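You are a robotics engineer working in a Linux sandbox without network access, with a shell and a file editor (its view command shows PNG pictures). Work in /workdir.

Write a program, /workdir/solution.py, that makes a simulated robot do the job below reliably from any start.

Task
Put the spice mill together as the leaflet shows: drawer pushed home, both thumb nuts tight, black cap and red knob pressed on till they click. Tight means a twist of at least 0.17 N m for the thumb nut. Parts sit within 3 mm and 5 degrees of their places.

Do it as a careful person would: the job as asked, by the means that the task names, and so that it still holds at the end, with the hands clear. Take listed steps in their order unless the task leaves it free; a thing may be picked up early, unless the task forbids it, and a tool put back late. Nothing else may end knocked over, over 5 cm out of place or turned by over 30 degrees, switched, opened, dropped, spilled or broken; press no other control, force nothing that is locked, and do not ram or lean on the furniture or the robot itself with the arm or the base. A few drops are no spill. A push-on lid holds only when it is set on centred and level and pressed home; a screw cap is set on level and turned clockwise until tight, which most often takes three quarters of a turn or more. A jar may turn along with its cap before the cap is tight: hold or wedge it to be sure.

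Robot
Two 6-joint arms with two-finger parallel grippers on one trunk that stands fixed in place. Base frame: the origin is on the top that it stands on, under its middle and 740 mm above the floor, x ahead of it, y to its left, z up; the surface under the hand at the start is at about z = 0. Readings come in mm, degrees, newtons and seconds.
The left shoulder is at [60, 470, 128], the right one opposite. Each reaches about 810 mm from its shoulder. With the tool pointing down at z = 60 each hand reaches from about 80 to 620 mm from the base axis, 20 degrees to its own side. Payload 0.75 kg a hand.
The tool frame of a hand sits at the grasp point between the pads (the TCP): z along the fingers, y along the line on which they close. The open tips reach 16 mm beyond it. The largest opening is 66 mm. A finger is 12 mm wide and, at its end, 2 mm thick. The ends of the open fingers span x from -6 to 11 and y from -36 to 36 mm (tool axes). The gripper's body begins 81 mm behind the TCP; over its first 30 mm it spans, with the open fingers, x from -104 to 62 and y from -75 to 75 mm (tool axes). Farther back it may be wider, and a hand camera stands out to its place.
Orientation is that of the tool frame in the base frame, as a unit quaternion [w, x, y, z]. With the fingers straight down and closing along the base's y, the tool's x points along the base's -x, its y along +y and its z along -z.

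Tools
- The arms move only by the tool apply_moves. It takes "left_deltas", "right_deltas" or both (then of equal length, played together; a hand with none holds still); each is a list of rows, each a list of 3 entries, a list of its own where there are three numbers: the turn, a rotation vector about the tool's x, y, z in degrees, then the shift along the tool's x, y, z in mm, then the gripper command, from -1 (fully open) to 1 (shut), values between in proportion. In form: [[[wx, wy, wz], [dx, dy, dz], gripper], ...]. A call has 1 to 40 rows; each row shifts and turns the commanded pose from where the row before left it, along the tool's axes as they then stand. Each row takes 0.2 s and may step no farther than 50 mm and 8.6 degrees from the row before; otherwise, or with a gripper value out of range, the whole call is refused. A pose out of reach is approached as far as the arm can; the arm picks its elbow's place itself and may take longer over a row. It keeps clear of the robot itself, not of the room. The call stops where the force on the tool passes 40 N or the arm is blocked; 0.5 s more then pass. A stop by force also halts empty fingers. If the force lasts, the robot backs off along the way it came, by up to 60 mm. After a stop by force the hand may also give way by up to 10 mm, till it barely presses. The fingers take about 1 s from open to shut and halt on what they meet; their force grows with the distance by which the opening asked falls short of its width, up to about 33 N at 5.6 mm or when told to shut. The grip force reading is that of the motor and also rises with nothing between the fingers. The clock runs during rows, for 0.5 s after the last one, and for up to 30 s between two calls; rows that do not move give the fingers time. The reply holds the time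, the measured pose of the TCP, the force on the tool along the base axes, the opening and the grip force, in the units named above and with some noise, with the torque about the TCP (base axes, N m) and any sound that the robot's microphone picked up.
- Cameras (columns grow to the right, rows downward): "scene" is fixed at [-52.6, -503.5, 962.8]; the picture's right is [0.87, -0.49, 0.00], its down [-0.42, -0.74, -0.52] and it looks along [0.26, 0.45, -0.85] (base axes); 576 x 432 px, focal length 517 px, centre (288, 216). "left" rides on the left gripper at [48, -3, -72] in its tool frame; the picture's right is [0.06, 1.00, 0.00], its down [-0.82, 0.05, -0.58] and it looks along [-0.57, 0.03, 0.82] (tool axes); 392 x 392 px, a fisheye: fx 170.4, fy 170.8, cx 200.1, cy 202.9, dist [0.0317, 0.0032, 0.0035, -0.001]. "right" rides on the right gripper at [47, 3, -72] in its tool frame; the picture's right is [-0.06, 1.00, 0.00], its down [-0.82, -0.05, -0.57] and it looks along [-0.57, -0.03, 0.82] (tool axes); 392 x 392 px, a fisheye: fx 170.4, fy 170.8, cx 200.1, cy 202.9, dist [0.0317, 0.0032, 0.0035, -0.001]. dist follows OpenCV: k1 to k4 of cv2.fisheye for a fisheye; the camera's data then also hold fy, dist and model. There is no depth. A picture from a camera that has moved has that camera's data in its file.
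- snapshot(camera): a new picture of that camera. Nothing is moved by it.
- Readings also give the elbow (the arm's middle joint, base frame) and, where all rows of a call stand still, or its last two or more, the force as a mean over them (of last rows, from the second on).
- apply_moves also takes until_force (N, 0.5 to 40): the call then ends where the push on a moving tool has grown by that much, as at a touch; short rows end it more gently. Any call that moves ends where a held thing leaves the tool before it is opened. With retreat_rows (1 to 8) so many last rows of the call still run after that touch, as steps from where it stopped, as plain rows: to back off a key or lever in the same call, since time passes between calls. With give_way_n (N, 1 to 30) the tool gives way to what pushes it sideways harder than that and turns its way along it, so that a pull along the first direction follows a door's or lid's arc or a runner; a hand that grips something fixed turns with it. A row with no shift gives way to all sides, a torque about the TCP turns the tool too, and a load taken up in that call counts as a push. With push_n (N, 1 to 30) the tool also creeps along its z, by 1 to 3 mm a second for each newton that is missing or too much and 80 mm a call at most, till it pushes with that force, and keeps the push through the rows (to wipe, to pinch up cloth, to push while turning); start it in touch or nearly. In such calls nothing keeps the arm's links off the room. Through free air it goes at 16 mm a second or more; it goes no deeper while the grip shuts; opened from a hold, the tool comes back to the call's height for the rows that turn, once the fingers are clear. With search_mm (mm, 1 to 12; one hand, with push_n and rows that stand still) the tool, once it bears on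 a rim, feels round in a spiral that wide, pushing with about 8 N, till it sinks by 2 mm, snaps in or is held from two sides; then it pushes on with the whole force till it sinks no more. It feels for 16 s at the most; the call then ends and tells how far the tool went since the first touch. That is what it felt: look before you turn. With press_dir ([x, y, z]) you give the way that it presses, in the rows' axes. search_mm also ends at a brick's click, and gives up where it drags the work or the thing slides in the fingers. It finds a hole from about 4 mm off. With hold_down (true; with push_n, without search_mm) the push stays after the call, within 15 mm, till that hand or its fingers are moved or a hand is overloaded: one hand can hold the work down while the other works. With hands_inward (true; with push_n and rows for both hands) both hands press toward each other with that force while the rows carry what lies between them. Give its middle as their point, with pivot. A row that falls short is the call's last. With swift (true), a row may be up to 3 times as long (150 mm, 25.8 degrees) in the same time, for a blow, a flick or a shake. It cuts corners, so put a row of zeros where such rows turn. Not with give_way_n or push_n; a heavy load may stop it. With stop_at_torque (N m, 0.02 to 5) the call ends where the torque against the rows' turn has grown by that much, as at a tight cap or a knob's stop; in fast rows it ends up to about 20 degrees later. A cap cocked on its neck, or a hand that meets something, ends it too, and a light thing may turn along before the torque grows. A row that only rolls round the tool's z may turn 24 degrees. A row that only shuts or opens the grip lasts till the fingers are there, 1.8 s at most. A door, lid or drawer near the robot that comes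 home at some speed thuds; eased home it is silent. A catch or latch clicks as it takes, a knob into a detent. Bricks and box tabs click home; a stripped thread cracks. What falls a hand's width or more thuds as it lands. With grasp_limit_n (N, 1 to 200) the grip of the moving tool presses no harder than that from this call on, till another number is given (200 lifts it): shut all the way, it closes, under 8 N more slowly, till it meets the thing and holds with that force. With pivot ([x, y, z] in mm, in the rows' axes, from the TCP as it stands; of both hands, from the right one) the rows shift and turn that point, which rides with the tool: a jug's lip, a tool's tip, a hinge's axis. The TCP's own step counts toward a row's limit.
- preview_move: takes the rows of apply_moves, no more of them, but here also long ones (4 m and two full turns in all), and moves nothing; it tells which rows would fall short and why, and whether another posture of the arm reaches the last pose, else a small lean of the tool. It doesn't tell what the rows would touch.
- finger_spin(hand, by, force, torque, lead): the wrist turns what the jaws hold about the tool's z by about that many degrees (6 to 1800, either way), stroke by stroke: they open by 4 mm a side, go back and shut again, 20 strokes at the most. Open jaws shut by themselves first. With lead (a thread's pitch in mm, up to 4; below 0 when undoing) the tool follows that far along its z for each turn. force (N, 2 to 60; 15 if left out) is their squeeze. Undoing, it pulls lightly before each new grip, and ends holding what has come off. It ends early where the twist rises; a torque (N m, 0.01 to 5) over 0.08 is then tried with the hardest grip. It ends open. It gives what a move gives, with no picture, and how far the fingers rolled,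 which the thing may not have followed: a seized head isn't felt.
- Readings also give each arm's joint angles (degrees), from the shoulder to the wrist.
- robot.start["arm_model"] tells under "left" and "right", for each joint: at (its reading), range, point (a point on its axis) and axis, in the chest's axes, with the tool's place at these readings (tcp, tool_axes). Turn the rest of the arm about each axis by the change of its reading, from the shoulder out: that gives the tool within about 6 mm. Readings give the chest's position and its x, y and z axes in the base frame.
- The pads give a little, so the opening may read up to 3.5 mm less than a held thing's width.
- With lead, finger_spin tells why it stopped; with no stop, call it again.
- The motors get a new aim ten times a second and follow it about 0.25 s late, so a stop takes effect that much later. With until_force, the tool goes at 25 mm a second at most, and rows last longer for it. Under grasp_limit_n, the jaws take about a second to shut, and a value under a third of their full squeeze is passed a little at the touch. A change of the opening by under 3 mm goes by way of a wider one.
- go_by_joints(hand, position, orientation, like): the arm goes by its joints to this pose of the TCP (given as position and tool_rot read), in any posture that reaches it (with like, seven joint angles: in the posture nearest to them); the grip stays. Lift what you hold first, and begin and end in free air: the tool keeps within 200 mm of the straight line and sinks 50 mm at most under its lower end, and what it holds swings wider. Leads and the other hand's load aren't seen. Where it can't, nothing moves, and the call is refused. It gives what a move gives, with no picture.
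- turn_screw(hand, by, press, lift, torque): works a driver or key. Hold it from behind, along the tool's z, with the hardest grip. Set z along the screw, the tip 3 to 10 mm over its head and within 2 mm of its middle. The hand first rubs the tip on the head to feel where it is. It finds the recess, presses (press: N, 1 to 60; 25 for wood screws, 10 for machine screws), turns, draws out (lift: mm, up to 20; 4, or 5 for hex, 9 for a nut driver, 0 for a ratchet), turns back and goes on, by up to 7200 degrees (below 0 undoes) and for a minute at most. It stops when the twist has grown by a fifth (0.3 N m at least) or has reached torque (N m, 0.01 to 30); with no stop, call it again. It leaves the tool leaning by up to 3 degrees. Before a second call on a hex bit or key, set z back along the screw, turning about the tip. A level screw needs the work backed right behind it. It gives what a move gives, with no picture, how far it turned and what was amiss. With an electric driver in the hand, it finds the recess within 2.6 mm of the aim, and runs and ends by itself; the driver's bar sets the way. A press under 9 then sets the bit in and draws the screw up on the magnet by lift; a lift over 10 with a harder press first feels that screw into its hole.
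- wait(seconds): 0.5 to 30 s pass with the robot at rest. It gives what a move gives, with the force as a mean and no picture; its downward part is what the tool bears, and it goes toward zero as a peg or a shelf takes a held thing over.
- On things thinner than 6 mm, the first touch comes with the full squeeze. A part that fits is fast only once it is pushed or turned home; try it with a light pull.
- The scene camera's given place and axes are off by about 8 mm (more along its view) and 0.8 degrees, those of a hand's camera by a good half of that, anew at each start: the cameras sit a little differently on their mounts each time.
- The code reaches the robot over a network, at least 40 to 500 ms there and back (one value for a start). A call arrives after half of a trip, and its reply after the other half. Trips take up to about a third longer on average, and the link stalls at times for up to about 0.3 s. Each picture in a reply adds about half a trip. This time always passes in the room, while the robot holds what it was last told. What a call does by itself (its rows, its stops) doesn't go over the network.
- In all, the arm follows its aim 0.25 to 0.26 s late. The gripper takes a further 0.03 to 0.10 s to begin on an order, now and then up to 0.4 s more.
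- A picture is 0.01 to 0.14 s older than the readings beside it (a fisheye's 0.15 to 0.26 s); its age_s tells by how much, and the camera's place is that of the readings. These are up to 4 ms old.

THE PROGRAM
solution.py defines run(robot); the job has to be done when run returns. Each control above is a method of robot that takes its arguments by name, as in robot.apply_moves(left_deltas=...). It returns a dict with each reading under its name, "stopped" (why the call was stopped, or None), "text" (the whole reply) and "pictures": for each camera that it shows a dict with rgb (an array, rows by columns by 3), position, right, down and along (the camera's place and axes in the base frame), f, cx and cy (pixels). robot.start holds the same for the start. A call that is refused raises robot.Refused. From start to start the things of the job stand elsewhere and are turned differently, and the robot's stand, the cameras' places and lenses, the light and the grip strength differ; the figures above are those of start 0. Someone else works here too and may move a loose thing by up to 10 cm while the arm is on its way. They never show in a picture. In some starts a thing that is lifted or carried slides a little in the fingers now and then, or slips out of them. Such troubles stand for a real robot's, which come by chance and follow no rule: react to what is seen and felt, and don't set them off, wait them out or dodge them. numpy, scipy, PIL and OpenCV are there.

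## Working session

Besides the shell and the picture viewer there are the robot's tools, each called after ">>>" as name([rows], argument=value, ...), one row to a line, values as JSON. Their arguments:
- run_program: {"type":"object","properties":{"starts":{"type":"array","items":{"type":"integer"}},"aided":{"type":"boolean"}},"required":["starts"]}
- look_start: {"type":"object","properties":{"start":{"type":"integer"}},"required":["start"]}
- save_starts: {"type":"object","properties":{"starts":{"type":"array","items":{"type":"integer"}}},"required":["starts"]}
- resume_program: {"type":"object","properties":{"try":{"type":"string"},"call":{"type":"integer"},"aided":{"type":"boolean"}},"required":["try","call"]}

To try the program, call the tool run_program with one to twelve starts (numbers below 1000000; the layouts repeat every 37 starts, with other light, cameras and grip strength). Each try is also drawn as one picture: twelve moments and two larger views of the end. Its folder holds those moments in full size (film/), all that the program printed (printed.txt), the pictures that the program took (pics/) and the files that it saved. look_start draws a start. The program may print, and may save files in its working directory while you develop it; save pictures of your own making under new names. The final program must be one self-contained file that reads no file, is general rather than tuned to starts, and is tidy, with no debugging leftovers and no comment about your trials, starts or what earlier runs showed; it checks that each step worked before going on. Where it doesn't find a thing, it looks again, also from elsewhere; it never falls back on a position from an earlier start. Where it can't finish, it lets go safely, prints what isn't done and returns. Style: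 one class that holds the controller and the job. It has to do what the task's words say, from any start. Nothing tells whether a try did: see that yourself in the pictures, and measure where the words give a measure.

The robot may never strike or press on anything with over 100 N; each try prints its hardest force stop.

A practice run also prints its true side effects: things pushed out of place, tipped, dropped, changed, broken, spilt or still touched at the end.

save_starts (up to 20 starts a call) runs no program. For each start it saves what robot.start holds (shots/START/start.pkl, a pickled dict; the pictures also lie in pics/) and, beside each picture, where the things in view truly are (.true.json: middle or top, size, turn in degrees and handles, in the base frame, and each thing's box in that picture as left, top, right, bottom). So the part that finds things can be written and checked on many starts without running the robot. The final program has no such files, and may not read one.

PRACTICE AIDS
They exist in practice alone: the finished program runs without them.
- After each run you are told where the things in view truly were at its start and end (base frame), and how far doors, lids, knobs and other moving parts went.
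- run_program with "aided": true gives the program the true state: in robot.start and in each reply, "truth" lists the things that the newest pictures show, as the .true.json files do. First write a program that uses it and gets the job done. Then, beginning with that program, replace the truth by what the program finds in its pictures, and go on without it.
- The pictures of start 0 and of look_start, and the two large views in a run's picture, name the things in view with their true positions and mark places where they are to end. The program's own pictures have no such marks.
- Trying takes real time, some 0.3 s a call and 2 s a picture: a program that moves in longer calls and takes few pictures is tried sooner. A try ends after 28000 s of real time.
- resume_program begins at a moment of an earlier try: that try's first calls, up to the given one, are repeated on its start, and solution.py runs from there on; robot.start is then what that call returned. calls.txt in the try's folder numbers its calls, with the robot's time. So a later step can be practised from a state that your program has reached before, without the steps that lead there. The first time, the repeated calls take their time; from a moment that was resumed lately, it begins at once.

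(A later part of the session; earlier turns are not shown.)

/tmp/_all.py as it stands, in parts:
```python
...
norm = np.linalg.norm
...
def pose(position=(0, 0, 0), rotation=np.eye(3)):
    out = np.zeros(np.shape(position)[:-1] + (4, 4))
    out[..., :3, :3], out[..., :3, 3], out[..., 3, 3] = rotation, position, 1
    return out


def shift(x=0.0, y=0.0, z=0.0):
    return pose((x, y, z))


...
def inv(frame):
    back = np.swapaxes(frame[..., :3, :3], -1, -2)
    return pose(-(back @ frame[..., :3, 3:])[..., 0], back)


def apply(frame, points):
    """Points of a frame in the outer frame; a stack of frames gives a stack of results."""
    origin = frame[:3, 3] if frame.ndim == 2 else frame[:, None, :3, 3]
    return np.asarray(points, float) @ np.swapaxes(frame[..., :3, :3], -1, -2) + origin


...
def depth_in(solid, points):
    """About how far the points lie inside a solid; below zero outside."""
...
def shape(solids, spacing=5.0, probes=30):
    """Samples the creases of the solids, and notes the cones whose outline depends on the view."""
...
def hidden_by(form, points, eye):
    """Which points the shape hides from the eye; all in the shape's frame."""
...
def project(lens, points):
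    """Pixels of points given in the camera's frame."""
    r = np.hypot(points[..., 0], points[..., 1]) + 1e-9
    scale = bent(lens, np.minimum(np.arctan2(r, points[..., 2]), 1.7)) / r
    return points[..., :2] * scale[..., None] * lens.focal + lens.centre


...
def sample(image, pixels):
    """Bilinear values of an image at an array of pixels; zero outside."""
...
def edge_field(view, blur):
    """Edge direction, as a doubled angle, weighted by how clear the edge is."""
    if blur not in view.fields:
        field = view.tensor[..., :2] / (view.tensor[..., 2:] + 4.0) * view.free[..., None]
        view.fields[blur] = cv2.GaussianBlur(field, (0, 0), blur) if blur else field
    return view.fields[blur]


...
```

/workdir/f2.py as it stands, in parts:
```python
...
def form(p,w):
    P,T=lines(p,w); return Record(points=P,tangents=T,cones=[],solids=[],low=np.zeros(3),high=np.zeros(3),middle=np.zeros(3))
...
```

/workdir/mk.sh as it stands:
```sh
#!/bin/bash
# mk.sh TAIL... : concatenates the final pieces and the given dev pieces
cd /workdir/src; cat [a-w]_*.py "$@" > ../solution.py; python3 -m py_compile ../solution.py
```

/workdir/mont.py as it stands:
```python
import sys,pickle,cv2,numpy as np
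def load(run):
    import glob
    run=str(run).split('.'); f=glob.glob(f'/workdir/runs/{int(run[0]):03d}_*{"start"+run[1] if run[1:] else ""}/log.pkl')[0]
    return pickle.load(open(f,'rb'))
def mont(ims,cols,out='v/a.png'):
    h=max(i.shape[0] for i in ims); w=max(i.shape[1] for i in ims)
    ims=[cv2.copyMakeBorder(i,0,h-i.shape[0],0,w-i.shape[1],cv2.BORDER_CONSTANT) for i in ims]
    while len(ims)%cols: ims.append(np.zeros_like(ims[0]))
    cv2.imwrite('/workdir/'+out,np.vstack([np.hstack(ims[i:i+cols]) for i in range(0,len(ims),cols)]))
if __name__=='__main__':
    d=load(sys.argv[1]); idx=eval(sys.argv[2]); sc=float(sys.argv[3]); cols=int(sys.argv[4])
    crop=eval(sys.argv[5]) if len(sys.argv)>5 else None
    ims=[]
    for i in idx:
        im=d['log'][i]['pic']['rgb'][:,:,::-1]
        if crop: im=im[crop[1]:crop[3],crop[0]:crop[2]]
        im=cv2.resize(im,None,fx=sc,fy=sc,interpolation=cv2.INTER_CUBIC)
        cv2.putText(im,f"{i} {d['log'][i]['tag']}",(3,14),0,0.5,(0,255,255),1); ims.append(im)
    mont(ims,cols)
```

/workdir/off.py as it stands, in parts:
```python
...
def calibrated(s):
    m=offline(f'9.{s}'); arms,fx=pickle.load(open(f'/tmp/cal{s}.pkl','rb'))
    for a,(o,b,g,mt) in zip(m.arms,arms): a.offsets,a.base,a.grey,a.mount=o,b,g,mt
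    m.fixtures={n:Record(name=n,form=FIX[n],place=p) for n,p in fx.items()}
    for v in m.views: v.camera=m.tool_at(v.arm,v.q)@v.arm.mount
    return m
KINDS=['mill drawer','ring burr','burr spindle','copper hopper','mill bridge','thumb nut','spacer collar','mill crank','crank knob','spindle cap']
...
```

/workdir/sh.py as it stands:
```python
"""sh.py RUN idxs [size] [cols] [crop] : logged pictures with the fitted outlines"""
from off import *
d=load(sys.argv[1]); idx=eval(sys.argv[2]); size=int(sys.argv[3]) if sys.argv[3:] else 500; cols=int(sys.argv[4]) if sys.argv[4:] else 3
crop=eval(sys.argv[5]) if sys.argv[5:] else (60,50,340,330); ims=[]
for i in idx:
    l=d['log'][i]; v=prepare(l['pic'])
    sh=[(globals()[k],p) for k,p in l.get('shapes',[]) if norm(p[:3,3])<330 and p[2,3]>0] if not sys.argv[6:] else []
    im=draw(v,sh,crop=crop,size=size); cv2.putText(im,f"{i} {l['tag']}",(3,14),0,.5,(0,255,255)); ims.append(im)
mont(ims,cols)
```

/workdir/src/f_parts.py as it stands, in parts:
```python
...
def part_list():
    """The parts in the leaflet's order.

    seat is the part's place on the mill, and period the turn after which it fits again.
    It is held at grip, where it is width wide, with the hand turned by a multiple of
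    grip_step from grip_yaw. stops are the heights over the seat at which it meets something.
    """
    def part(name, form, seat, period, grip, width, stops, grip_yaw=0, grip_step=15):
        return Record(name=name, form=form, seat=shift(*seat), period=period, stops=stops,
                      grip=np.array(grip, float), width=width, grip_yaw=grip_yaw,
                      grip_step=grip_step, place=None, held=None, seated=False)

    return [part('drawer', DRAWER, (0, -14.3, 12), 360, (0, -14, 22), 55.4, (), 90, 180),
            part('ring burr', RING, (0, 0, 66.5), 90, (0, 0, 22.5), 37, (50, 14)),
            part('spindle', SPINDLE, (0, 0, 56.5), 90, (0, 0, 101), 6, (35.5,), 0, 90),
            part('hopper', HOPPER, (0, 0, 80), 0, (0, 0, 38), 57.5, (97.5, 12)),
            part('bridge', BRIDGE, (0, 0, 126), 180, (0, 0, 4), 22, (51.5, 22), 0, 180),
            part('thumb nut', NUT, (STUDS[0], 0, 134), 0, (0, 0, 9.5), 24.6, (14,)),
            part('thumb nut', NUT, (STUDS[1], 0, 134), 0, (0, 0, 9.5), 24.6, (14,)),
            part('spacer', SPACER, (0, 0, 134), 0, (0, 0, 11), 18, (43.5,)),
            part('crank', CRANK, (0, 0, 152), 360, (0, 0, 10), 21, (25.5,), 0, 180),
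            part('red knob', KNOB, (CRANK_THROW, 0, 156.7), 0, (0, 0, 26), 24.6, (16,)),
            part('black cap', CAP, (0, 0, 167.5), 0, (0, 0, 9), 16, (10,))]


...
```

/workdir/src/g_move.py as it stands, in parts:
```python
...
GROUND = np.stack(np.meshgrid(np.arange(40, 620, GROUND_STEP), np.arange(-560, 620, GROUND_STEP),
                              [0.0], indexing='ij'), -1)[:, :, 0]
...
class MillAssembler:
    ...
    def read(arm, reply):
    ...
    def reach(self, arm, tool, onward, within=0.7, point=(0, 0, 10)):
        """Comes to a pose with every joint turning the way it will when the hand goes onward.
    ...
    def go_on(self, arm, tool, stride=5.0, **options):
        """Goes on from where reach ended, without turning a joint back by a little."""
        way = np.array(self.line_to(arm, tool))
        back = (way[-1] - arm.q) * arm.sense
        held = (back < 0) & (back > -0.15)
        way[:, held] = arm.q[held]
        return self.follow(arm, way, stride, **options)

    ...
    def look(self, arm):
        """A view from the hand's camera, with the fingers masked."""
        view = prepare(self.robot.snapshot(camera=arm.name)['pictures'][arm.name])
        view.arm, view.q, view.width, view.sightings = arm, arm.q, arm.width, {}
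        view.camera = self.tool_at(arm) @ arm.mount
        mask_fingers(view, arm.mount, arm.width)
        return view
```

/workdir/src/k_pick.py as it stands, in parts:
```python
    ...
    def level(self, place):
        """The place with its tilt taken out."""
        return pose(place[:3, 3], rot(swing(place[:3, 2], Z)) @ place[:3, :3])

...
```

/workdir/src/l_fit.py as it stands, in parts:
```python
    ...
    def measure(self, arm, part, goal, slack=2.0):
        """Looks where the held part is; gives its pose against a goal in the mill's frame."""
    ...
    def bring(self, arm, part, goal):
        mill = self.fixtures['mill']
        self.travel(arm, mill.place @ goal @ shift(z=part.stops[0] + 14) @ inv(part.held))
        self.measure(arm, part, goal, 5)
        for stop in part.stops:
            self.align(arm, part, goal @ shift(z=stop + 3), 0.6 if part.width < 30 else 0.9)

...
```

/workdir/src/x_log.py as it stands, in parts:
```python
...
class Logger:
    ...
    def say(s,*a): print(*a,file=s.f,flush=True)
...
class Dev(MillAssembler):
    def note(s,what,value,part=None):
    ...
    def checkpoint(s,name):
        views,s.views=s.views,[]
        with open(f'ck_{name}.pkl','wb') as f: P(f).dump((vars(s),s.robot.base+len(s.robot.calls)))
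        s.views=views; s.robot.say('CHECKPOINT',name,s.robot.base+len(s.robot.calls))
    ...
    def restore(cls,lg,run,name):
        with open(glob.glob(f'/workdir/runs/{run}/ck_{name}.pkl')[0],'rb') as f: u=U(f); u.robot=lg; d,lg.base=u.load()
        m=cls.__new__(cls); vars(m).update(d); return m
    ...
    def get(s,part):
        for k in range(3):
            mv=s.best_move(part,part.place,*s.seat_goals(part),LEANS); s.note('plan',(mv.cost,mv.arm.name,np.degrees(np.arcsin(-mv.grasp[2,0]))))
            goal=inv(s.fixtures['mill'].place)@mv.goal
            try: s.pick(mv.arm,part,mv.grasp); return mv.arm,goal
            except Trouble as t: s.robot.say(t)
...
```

```bash
cd /workdir && cat > n.sh <<'EOF'
#!/bin/bash
# n.sh RUN : notes without noise
cat /workdir/runs/$(printf %03d ${1%%.*})_start${2:-*}/notes.txt | grep -v '  reach' | sed -E 's/\| (left|right) joints allow[^/]*//; s/ \/ stopped in row.*//; s/; the commanded pose.*got//; s/the force on the tool changed by as much as was asked/FORCE/; s/STOP None//; s/apply_moves //'
EOF
chmod +x n.sh; ./n.sh 17
```

```text
   call 74 {'until_force': 7} STOP stopped in row 6 (left hand): FORCE
75 p0 96s ring burr measure 0.33 0.36 [-0.02 -0.2   0.75] [ 1.01  0.39 -0.89] held[3.2 0.5 9.2] ax[0.8 2.3] true[ 0.  -0.5 80. ] y179 t0
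78 p1 99s ring burr left [ 0.02  0.2  66.75] true[ 0.  -0.5 80. ] y179 t0
CHECKPOINT 2a 78
78 p1 99s  plan 0.20 left -0.00
81 p2 103s spindle far 0.17 @[373.4 298.5  66.5] t0.2
83 p3 105s spindle near 0.19 @[372.5 298.4  65. ] t0.9
   call 84 {'until_force': 12}  
85 p4 107s spindle at 0.24 @[374.  298.3  64.4] t0.4
86 p4 109s spindle shut 6.90 @[374.  298.3  64.4] t0.4
88 p5 110s spindle held 0.23 held[ 1.3  0.3 11.2] ax[0.4 0.7] 
90 p6 114s spindle measure 0.18 0.35 [-0.63  4.53 54.04] [ 0.83 -0.08  0.37] held[ 1.2  0.2 11.2] ax[0.4 0.3] true[  0.    0.5 174. ] y-3 t1
94 p7 120s spindle measure 0.18 0.37 [ 0.26 -4.28  0.23] [-2.99  0.14  0.15] held[ 1.1  0.2 10.4] ax[-2.7  0.3] true[  1.   -1.5 158. ] y-3 t1
96 p8 122s spindle measure 0.18 0.35 [ 0.19 -4.47  0.11] [-2.38  0.1   0.04] held[ 1.6  0.2 10.7] ax[-5.2  0.1] true[  0.   -0.5 158. ] y-3 t2
98 p9 124s spindle measure 0.18 0.36 [ 0.11 -4.36 -0.09] [-1.9  -0.46 -0.11] held[ 2.3  0.1 10.8] ax[-6.7  0.4] true[  0.    0.5 158. ] y-3 t4
CHECKPOINT 2b 98
   call 99 {'until_force': 7}  
100 p10 126s spindle measure 0.17 0.41 [ 0.59  1.89 -0.76] [ 0.81 -0.11 -0.36] held[ 1.2  0.3 10.2] ax[-6.   0.3] true[  1.   -1.5 118. ] y-7 t1
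103 p11 130s spindle left [ 0.81  2.31 55.67] true[  0.   -0.5 117. ] y-7 t0
CHECKPOINT 3a 103
103 p11 130s  plan 0.39 left -0.00
106 p12 134s hopper far 0.39 @[399.1 202.6  22.3] t0.0
108 p13 136s hopper near 0.40 @[399.3 202.4  22.8] t0.1
   call 109 {'until_force': 12}  
110 p14 138s hopper at 0.43 @[399.2 201.8  23.4] t0.0
111 p14 140s hopper shut 57.10 @[399.2 201.8  23.4] t0.0
113 p15 142s hopper held 0.47 held[2.2 0.1 8.9] ax[0.3 0.3] true[-127.    80.5   49. ] y-41 t1
115 p16 146s hopper measure 0.41 0.25 [ -2.2   -1.67 113.86] [-0.46 -0.6  -0.3 ] held[2.3 0.1 9.6] ax[0.3 0.2] true[  1.   -2.5 216. ] y54 t1
118 p17 150s hopper measure 0.39 0.27 [ 1.02 -0.99 -0.56] [-0.21  0.5  -0.16] held[2.3 0.1 9.6] ax[0.3 0. ] true[  2.   -0.5 203. ] y54 t1
120 p18 152s hopper measure 0.39 0.27 [-0.7   0.25  0.22] [ 0.27 -0.12  0.01] held[2.3 0.  9.6] ax[0.3 0.1] true[  0.   -1.5 204. ] y54 t0
123 p19 157s hopper measure 0.31 0.24 [0.07 0.17 0.54] [-0.09 -0.04  0.08] held[2.3 0.  9.3] ax[0.2 0.6] true[  0.   -1.5 118. ] y54 t1
CHECKPOINT 3b 123
   call 124 {'until_force': 7} STOP stopped in row 5 (left hand): FORCE
125 p20 159s hopper measure 0.26 0.24 [0.56 0.42 0.85] [-0.09 -0.41  0.21] held[2.4 0.1 9.2] ax[0.3 0.7] true[  0.   -0.5 104. ] y54 t0
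128 p21 162s hopper left [-0.08  0.69 80.85] true[  0.   -0.5 104. ] y54 t0
CHECKPOINT 4a 128
128 p21 162s  plan 0.64 left -0.00
131 p22 169s bridge far 0.58 @[314.2 412.3  28.4] t0.7
133 p23 171s bridge near 0.56 @[314.3 412.2  28.3] t0.4
   call 134 {'until_force': 12}  
135 p24 172s bridge at 0.56 @[314.6 411.9  28.5] t0.4
136 p24 174s bridge shut 21.80 @[314.6 411.9  28.5] t0.4
138 p25 175s bridge held 0.56 held[1.6 0.  8.9] ax[ 0.3 -0.3] 
140 p26 178s bridge measure 0.48 0.37 [ 2.83  0.6  64.58] [-1.59  0.76 -0.34] held[1.7 0.  8.6] ax[-0.   0.4] true[  2.   -1.5 196. ] y0 t1
142 p27 181s bridge measure 0.44 0.38 [-1.36 -0.06  1.38] [ 0.53 -0.76 -0.02] held[ 1.6 -0.   8.6] ax[-0.2  0.4] true[ -2.   -1.5 185. ] y0 t2
144 p28 184s bridge measure 0.45 0.39 [0.41 0.01 0.87] [-0.5   0.12 -0.02] held[ 1.6 -0.   8.6] ax[-0.1  0.9] true[  0.   -1.5 185. ] y0 t1
146 p29 186s bridge measure 0.44 0.33 [ 0.14  1.28 -2.65] [-0.77  0.22 -0.12] held[1.7 0.  8.7] ax[-0.1  1. ] true[ -1.   -1.5 154. ] y0 t1
149 p30 191s bridge measure 0.47 0.31 [-0.7  -2.66  1.77] [ 0.73 -0.5  -0.1 ] held[1.7 0.  8.7] ax[-0.1  1.1] true[ -1.   -3.5 157. ] y0 t2
151 p31 194s bridge measure 0.42 0.32 [ 0.15  0.47 -1.75] [-0.66 -0.02 -0.02] held[1.7 0.  8.7] ax[-0.1  1.4] true[  0.   -1.5 154. ] y0 t1
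CHECKPOINT 4b 151
   call 152 {'until_force': 7} STOP stopped in row 7 (left hand): FORCE
153 p32 196s bridge measure 0.31 0.26 [-0.2   1.17 -0.19] [-0.65  0.68  0.1 ] held[ 1.7 -0.   8.9] ax[-0.5  1.6] true[ -1.   -1.5 132. ] y0 t2
156 p33 200s bridge left [ -0.67   0.85 125.44] true[ -1.   -1.5 132. ] y0 t0
CHECKPOINT 5a 156
```

```bash
cd /workdir && python3 sh.py 17 '[3,5,7,10,11,28,31,33]' 400 4 '(110,50,290,230)'; cp v/a.png v/b.png;  python3 sh.py 17 '[3,5,7,10,11,28,31,33]' 400 4 '(110,50,290,230)' raw; python3 -c "
import cv2,numpy as np
cv2.imwrite('v/a.png',np.vstack([cv2.imread('v/b.png'),cv2.imread('v/a.png')]))"
```

```text
(no output)
```

View /workdir/v/a.png

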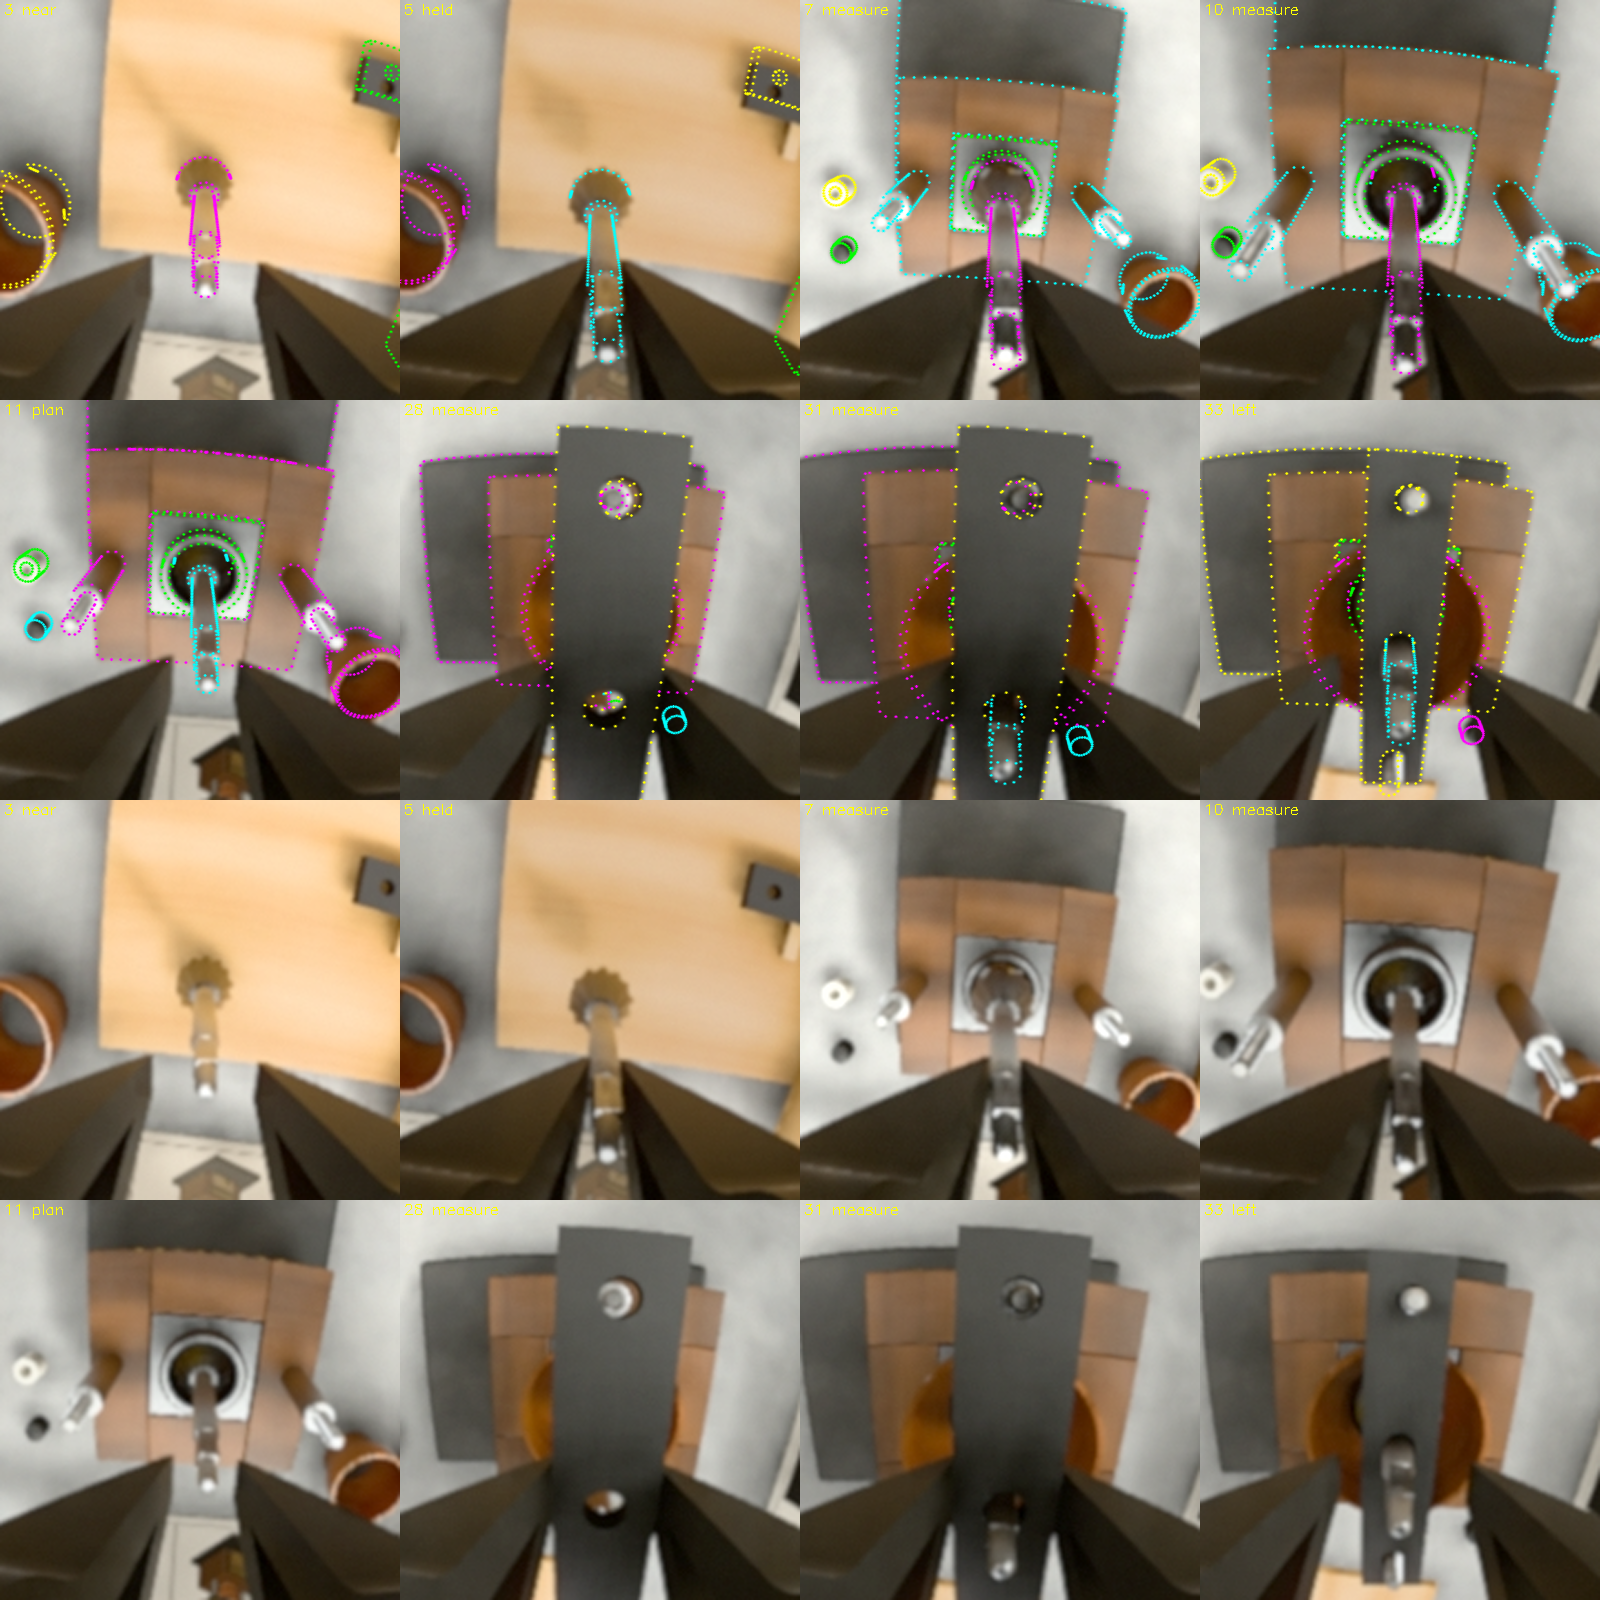

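```bash
cd /workdir && python3 - <<'EOF'
s=open('src/f_parts.py').read()
s=s.replace("(0, 0, 126)","(0, 0, 128)").replace(", 0, 134)",", 0, 136)").replace("(0, 0, 80), 0","(0, 0, 81), 0").replace("RING, (0, 0, 66.5)","RING, (0, 0, 67)").replace("24.6, (14,))","24.6, (12,))").replace("(51.5, 22)","(49.5, 20)").replace("(43.5,)","(41.5,)")
open('src/f_parts.py','w').write(s)
EOF
cat > src/x6.py <<'EOF'


@guarded
def run(lg):
    m=Dev.restore(lg,'017_start0','5a'); arm=m.arms[0]
    for p,q in zip(m.parts,part_list()):
        p.stops,p.seat=q.stops,q.seat
        if p.seated: p.sits=pose(p.seat[:3,3],m.level(p.sits)[:3,:3])
    part=m.parts[5]; arm,goal=m.get(part); m.goal=goal; m.bring(arm,part,goal); m.checkpoint('5b')
    mill=m.fixtures['mill']
    m.go_on(arm, mill.place @ goal @ shift(z=-3) @ inv(part.held), until_force=7); m.measure(arm,part,goal); m.checkpoint('5c')
    for k in range(4):
        r=lg.finger_spin(hand=arm.name,by=360,force=15,torque=0.25,lead=1.0); m.read(arm,r); lg.say(r['t'],r[arm.name+'_position'],r[arm.name+'_width']); m.look(arm); m.note('spun',0,part)
EOF
./mk.sh x_log.py x6.py
```

```text
(no output)
```

>>> resume_program(try="017_start0", call=156, aided=true)

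```text
start 0: the program ran to its end; ended at 258 s after 41 calls; force stops 0; side effects: none; picture: runs/018_start0/film.png
truly, at the start (base frame, mm): spice mill body middle [285.0, 80.0, 74.0], turned -90.0 degrees; mill drawer middle [398.0, 452.0, 35.0], turned -89.0 degrees; ring burr middle [203.0, 471.0, 30.0], turned 139.0 degrees; burr spindle middle [365.0, 300.0, 67.0], turned -90.0 degrees; copper hopper middle [393.0, 205.0, 23.0], turned -131.0 degrees; mill bridge middle [305.0, 413.0, 29.0], turned -90.0 degrees; spacer collar middle [334.0, -34.0, 9.0], turned -78.0 degrees; mill crank middle [187.0, -205.0, 21.0], turned 46.0 degrees; thumb nut middle [148.0, 27.0, 7.0], turned -177.0 degrees; thumb nut middle [210.0, -335.0, 7.0], turned -109.0 degrees; spindle cap middle [381.0, -36.0, 8.0], turned -38.0 degrees; crank knob middle [415.0, -173.0, 18.0], turned -148.0 degrees; spice mill leaflet middle [557.0, 169.0, 133.0], turned -91.0 degrees; mill works board middle [290.0, 370.0, 12.0], turned -90.0 degrees; mill crank board middle [266.0, -180.0, 5.0], turned -98.0 degrees
truly, at the end (base frame, mm): spice mill body middle [285.0, 80.0, 74.0], turned -90.0 degrees; mill drawer middle [397.0, 452.0, 35.0], turned -89.0 degrees; ring burr middle [311.0, 80.0, 80.0], turned 90.0 degrees; burr spindle middle [311.0, 80.0, 117.0], turned -95.0 degrees; copper hopper middle [311.0, 80.0, 104.0], turned -34.0 degrees; mill bridge middle [311.0, 81.0, 132.0], turned -90.0 degrees; spacer collar middle [334.0, -34.0, 9.0], turned -78.0 degrees; mill crank middle [187.0, -205.0, 21.0], turned 46.0 degrees; thumb nut middle [67.0, 60.0, 7.0], turned 172.0 degrees; thumb nut middle [210.0, -335.0, 7.0], turned -109.0 degrees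; spindle cap middle [381.0, -36.0, 8.0], turned -38.0 degrees; crank knob middle [415.0, -173.0, 18.0], turned -148.0 degrees; mill crank board middle [266.0, -180.0, 5.0], turned -98.0 degrees; mill works board middle [290.0, 370.0, 12.0], turned -90.0 degrees; spice mill leaflet middle [557.0, 169.0, 133.0], turned -91.0 degrees
```

```bash
cd /workdir && ./n.sh 18
```

```text
156 p-1 200s  plan 0.73 left -0.00
159 p0 207s thumb nut far 0.49 @[150.8  26.5   6.3] t0.6
161 p1 209s thumb nut near 0.01 @[150.7  22.4   6.4] t0.6
163 p2 211s thumb nut near 0.01 @[147.   14.7   6.4] t0.6
165 p3 214s thumb nut near 0.01 @[149.3  13.6   6.3] t0.6
   call 166 {'until_force': 12}  
167 p4 215s thumb nut at 0.01 @[151.5  12.5   6.3] t0.6
168 p4 217s thumb nut shut 0.00 @[151.5  12.5   6.3] t0.6
the thumb nut slipped out
169 p4 219s  plan 0.96 left -0.00
172 p5 226s thumb nut far 0.00 
175 p6 231s thumb nut near 0.00 
177 p7 233s thumb nut near 0.00 
179 p8 235s thumb nut near 0.00 
   call 180 {'until_force': 12}  
181 p9 237s thumb nut at 0.01 
182 p9 239s thumb nut shut 0.00 
the thumb nut slipped out
183 p9 240s  plan 1.08 left -0.00
186 p10 244s thumb nut far 0.04 
189 p11 248s thumb nut near 0.02 
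191 p12 250s thumb nut near 0.03 
193 p13 252s thumb nut near 0.02 
   call 194 {'until_force': 12} STOP stopped in row 5 (left hand): FORCE
195 p14 254s thumb nut at 0.01 
196 p14 256s thumb nut shut 0.00 
the thumb nut slipped out
Traceback (most recent call last):
  File "solution.py", line 1322, in run
    try: f(lg)
         ~^^^^
  File "solution.py", line 1334, in run
    part=m.parts[5]; arm,goal=m.get(part); m.goal=goal; m.bring(arm,part,goal); m.checkpoint('5b')
                     ^^^^^^^^
TypeError: cannot unpack non-iterable NoneType object
```

```bash
cd /workdir && sed -i 's/part=m.parts\[5\]; arm/m.parts[5].place,m.parts[6].place=m.parts[6].place,m.parts[5].place; part=m.parts[5]; arm/' src/x6.py && sed -i 's/    part=m.parts\[5\]; arm/XX/' src/x6.py && ./mk.sh x_log.py x6.py
```

```text
(no output)
```

>>> resume_program(try="017_start0", call=156, aided=true)

```text
start 0: the program ran to its end; ended at 252 s after 40 calls; force stops 0; side effects: none; picture: runs/019_start0/film.png
truly, at the start (base frame, mm): spice mill body middle [285.0, 80.0, 74.0], turned -90.0 degrees; mill drawer middle [398.0, 452.0, 35.0], turned -89.0 degrees; ring burr middle [203.0, 471.0, 30.0], turned 139.0 degrees; burr spindle middle [365.0, 300.0, 67.0], turned -90.0 degrees; copper hopper middle [393.0, 205.0, 23.0], turned -131.0 degrees; mill bridge middle [305.0, 413.0, 29.0], turned -90.0 degrees; spacer collar middle [334.0, -34.0, 9.0], turned -78.0 degrees; mill crank middle [187.0, -205.0, 21.0], turned 46.0 degrees; thumb nut middle [148.0, 27.0, 7.0], turned -177.0 degrees; thumb nut middle [210.0, -335.0, 7.0], turned -109.0 degrees; spindle cap middle [381.0, -36.0, 8.0], turned -38.0 degrees; crank knob middle [415.0, -173.0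, 18.0], turned -148.0 degrees; spice mill leaflet middle [557.0, 169.0, 133.0], turned -91.0 degrees; mill works board middle [290.0, 370.0, 12.0], turned -90.0 degrees; mill crank board middle [266.0, -180.0, 5.0], turned -98.0 degrees
truly, at the end (base frame, mm): spice mill body middle [285.0, 80.0, 74.0], turned -90.0 degrees; mill drawer middle [397.0, 452.0, 35.0], turned -89.0 degrees; ring burr middle [311.0, 80.0, 80.0], turned 90.0 degrees; burr spindle middle [311.0, 80.0, 117.0], turned -95.0 degrees; copper hopper middle [311.0, 80.0, 104.0], turned -34.0 degrees; mill bridge middle [311.0, 81.0, 132.0], turned -90.0 degrees; spacer collar middle [334.0, -34.0, 9.0], turned -78.0 degrees; mill crank middle [187.0, -205.0, 21.0], turned 46.0 degrees; thumb nut middle [148.0, 27.0, 7.0], turned -177.0 degrees; thumb nut middle [126.0, -305.0, 7.0], turned -109.0 degrees; spindle cap middle [381.0, -36.0, 8.0], turned -38.0 degrees; crank knob middle [415.0, -173.0, 18.0], turned -148.0 degrees; mill crank board middle [266.0, -180.0, 5.0], turned -98.0 degrees; mill works board middle [290.0, 370.0, 12.0], turned -90.0 degrees; shipping label middle [195.0, 670.0, 75.0], turned -90.0 degrees; label feeder middle [221.0, 670.0, 38.0], turned -90.0 degrees
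```

```bash
cd /workdir && ./n.sh 19
```

```text
156 p-1 200s  plan 4.64 right -30.00
160 p0 208s thumb nut far 0.02 @[ 207.3 -351.1    7. ] t0.1
162 p1 210s thumb nut near 0.03 @[ 204.7 -337.7    7.1] t0.0
164 p2 212s thumb nut near 0.03 @[ 201.2 -328.7    7.1] t0.0
166 p3 215s thumb nut near 0.02 @[ 196.2 -329.2    7.1] t0.0
   call 167 {'until_force': 12}  
168 p4 216s thumb nut at 0.02 @[ 193.6 -330.3    7.1] t0.0
169 p4 218s thumb nut shut 0.00 @[ 193.6 -330.3    7.1] t0.0
the thumb nut slipped out
170 p4 219s  plan 4.52 right -30.00
173 p5 224s thumb nut far 0.01 
175 p6 226s thumb nut near 0.02 
177 p7 228s thumb nut near 0.03 
179 p8 230s thumb nut near 0.03 
   call 180 {'until_force': 12}  
181 p9 232s thumb nut at 0.01 
182 p9 234s thumb nut shut 0.00 
the thumb nut slipped out
183 p9 235s  plan 4.25 right -30.00
186 p10 240s thumb nut far 0.03 
188 p11 242s thumb nut near 0.07 
190 p12 244s thumb nut near 0.07 
192 p13 247s thumb nut near 0.08 
   call 193 {'until_force': 12}  
194 p14 248s thumb nut at 0.03 
195 p14 250s thumb nut shut 0.00 
the thumb nut slipped out
Traceback (most recent call last):
  File "solution.py", line 1322, in run
    try: f(lg)
         ~^^^^
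  File "solution.py", line 1334, in run
    m.parts[5].place,m.parts[6].place=m.parts[6].place,m.parts[5].place; part=m.parts[5]; arm,goal=m.get(part); m.goal=goal; m.bring(arm,part,goal); m.checkpoint('5b')
                                                                                          ^^^^^^^^
TypeError: cannot unpack non-iterable NoneType object
```

```bash
cd /workdir
cat > src/i_find.py <<'EOF'

    # ------------------------------------------------------------ finding the parts

    def floor_at(self, points):
        """The height of the table, a board or the mill's plate under the points."""
        floor = np.zeros(np.shape(points)[:-1])
        for name in ('works board', 'crank board', 'mill'):
            thing = self.fixtures[name]
            slab = thing.form.solids[0]
            flat = apply(inv(thing.place), np.multiply(points, (1, 1, 0)) + Z * 5)
            floor = np.where(depth_in(slab, flat) > 0, slab.high[2], floor)
        return floor

    def spots(self, views):
        """Points over the table round which the pictures' edges run in many directions."""
        points = GROUND + (self.floor_at(GROUND) + 12)[..., None] * Z
        total, weights = 0.0, 1e-9
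        for view in views:
            strength = view.tensor[..., 2] / (view.tensor[..., 2] + 4.0) * view.free
            busy = cv2.GaussianBlur(strength, (0, 0), 3.5) - norm(edge_field(view, 3.5), axis=2)
            inside = apply(inv(view.camera), points).astype(np.float32)
            pixels = project(view.lens, inside)
            distance = norm(inside, axis=-1)
            weight = sample(view.free, pixels) * (200 / distance) ** 6 * (distance < 420)
            weight[hidden_by(MILL_BULK, apply(inv(self.fixtures['mill'].place), points.reshape(-1, 3)),
                             (inv(self.fixtures['mill'].place) @ view.camera)[:3, 3]).reshape(weight.shape)] = 0
            total, weights = total + sample(busy, pixels) * weight, weights + weight
        busy = cv2.GaussianBlur(total / weights, (0, 0), 1.2)
        busy[apply(inv(self.fixtures['leaflet'].place), points)[..., 1] > -12] = 0
        busy[norm(points[..., :2], axis=-1) < 70] = 0
        peaks = (busy == cv2.dilate(busy, np.ones((7, 7)))) & (busy > 0.04)
        self.busy = busy
        return points[peaks][np.argsort(-busy[peaks])]
EOF
sed -i 's/^POLE = /MILL_BULK = shape([box((-54, 54), (-54, 54), (0, 82), edges=False),\n                   box((-56, 56), (-28, 28), (82, 150), edges=False)], probes=8)\nPOLE = /' src/f_parts.py
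cat > d2.py <<'EOF'
from off import *
ims=[]
for s in map(int,sys.argv[1:]):
    m=calibrated(s); t=time.time(); sp=m.spots(m.views); im=cv2.cvtColor(np.clip(m.busy*700,0,255).astype(np.uint8),cv2.COLOR_GRAY2BGR); im=cv2.resize(im,None,fx=2,fy=2)
    px=lambda p:(int((p[1]+560)/1.5),int((p[0]-40)/1.5)); o=''
    for t_ in m.truth:
        if t_['name'] in KINDS:
            cv2.circle(im,px(t_['centre']),14,(0,255,0),1); d=norm((sp-t_['centre'])[:,:2],axis=1); o+=f" {t_['name'][-4:]}:{d.argmin()}/{d.min():.0f}"
    for p in sp: cv2.circle(im,px(p),2,(0,0,255),-1)
    print(s,len(sp),'%.1fs'%(time.time()-t),o); ims.append(im)
mont(ims[:4],2)
EOF
python3 d2.py 2 19 25 27 5 9 10 13 15 23 26 32
```

```text
2 193 0.3s  awer:25/30 burr:2/14 ndle:10/9 pper:13/21 idge:24/4 llar:1/9 rank:18/32  nut:3/12  nut:4/10  cap:20/7 knob:6/9
19 152 0.3s  awer:18/35 burr:10/9 ndle:8/4 pper:21/17 idge:20/1 llar:1/2 rank:4/34  nut:9/2  nut:2/4  cap:7/3 knob:6/1
25 182 0.3s  awer:63/6 burr:13/23 ndle:12/2 pper:21/12 idge:20/3 llar:0/1 rank:3/35  nut:1/1  nut:2/3  cap:5/5 knob:8/3
27 140 0.3s  awer:24/35 burr:14/8 ndle:8/6 pper:30/17 idge:23/6 llar:1/2 rank:18/17  nut:2/1  nut:9/0  cap:6/1 knob:3/7
5 163 0.3s  awer:22/30 burr:27/17 ndle:6/12 pper:40/15 idge:20/9 llar:0/8 rank:57/14  nut:3/8  nut:1/11  cap:2/9 knob:12/8
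9 152 0.3s  awer:27/31 burr:26/19 ndle:9/2 pper:7/14 idge:23/1 llar:1/14 rank:0/29  nut:5/11  nut:2/8  cap:6/12 knob:16/14
10 192 0.3s  awer:16/30 burr:5/11 ndle:12/9 pper:25/14 idge:19/4 llar:2/2 rank:8/34  nut:1/1  nut:0/1  cap:6/2 knob:4/2
13 167 0.3s  awer:41/23 burr:26/13 ndle:8/7 pper:20/22 idge:25/1 llar:1/5 rank:28/14  nut:0/3  nut:5/4  cap:3/3 knob:21/6
15 185 0.3s  awer:58/27 burr:21/5 ndle:10/14 pper:25/9 idge:24/4 llar:0/7  nut:3/6  nut:2/7  cap:4/4 knob:5/4 rank:1/27
23 167 0.3s  awer:32/38 burr:22/8 ndle:5/9 pper:44/15 idge:21/4 llar:6/2 rank:3/36  nut:4/4  nut:2/6  cap:1/8 knob:8/9
26 193 0.4s  awer:13/42 burr:20/9 ndle:9/4 pper:32/13 idge:16/2 llar:1/3 rank:54/26  nut:3/4  nut:6/4  cap:4/0 knob:7/3
32 146 0.4s  awer:13/36 burr:35/12 ndle:8/7 pper:48/11 idge:19/6 llar:1/1 rank:2/33  nut:3/4  nut:5/0  cap:4/5 knob:12/11
```

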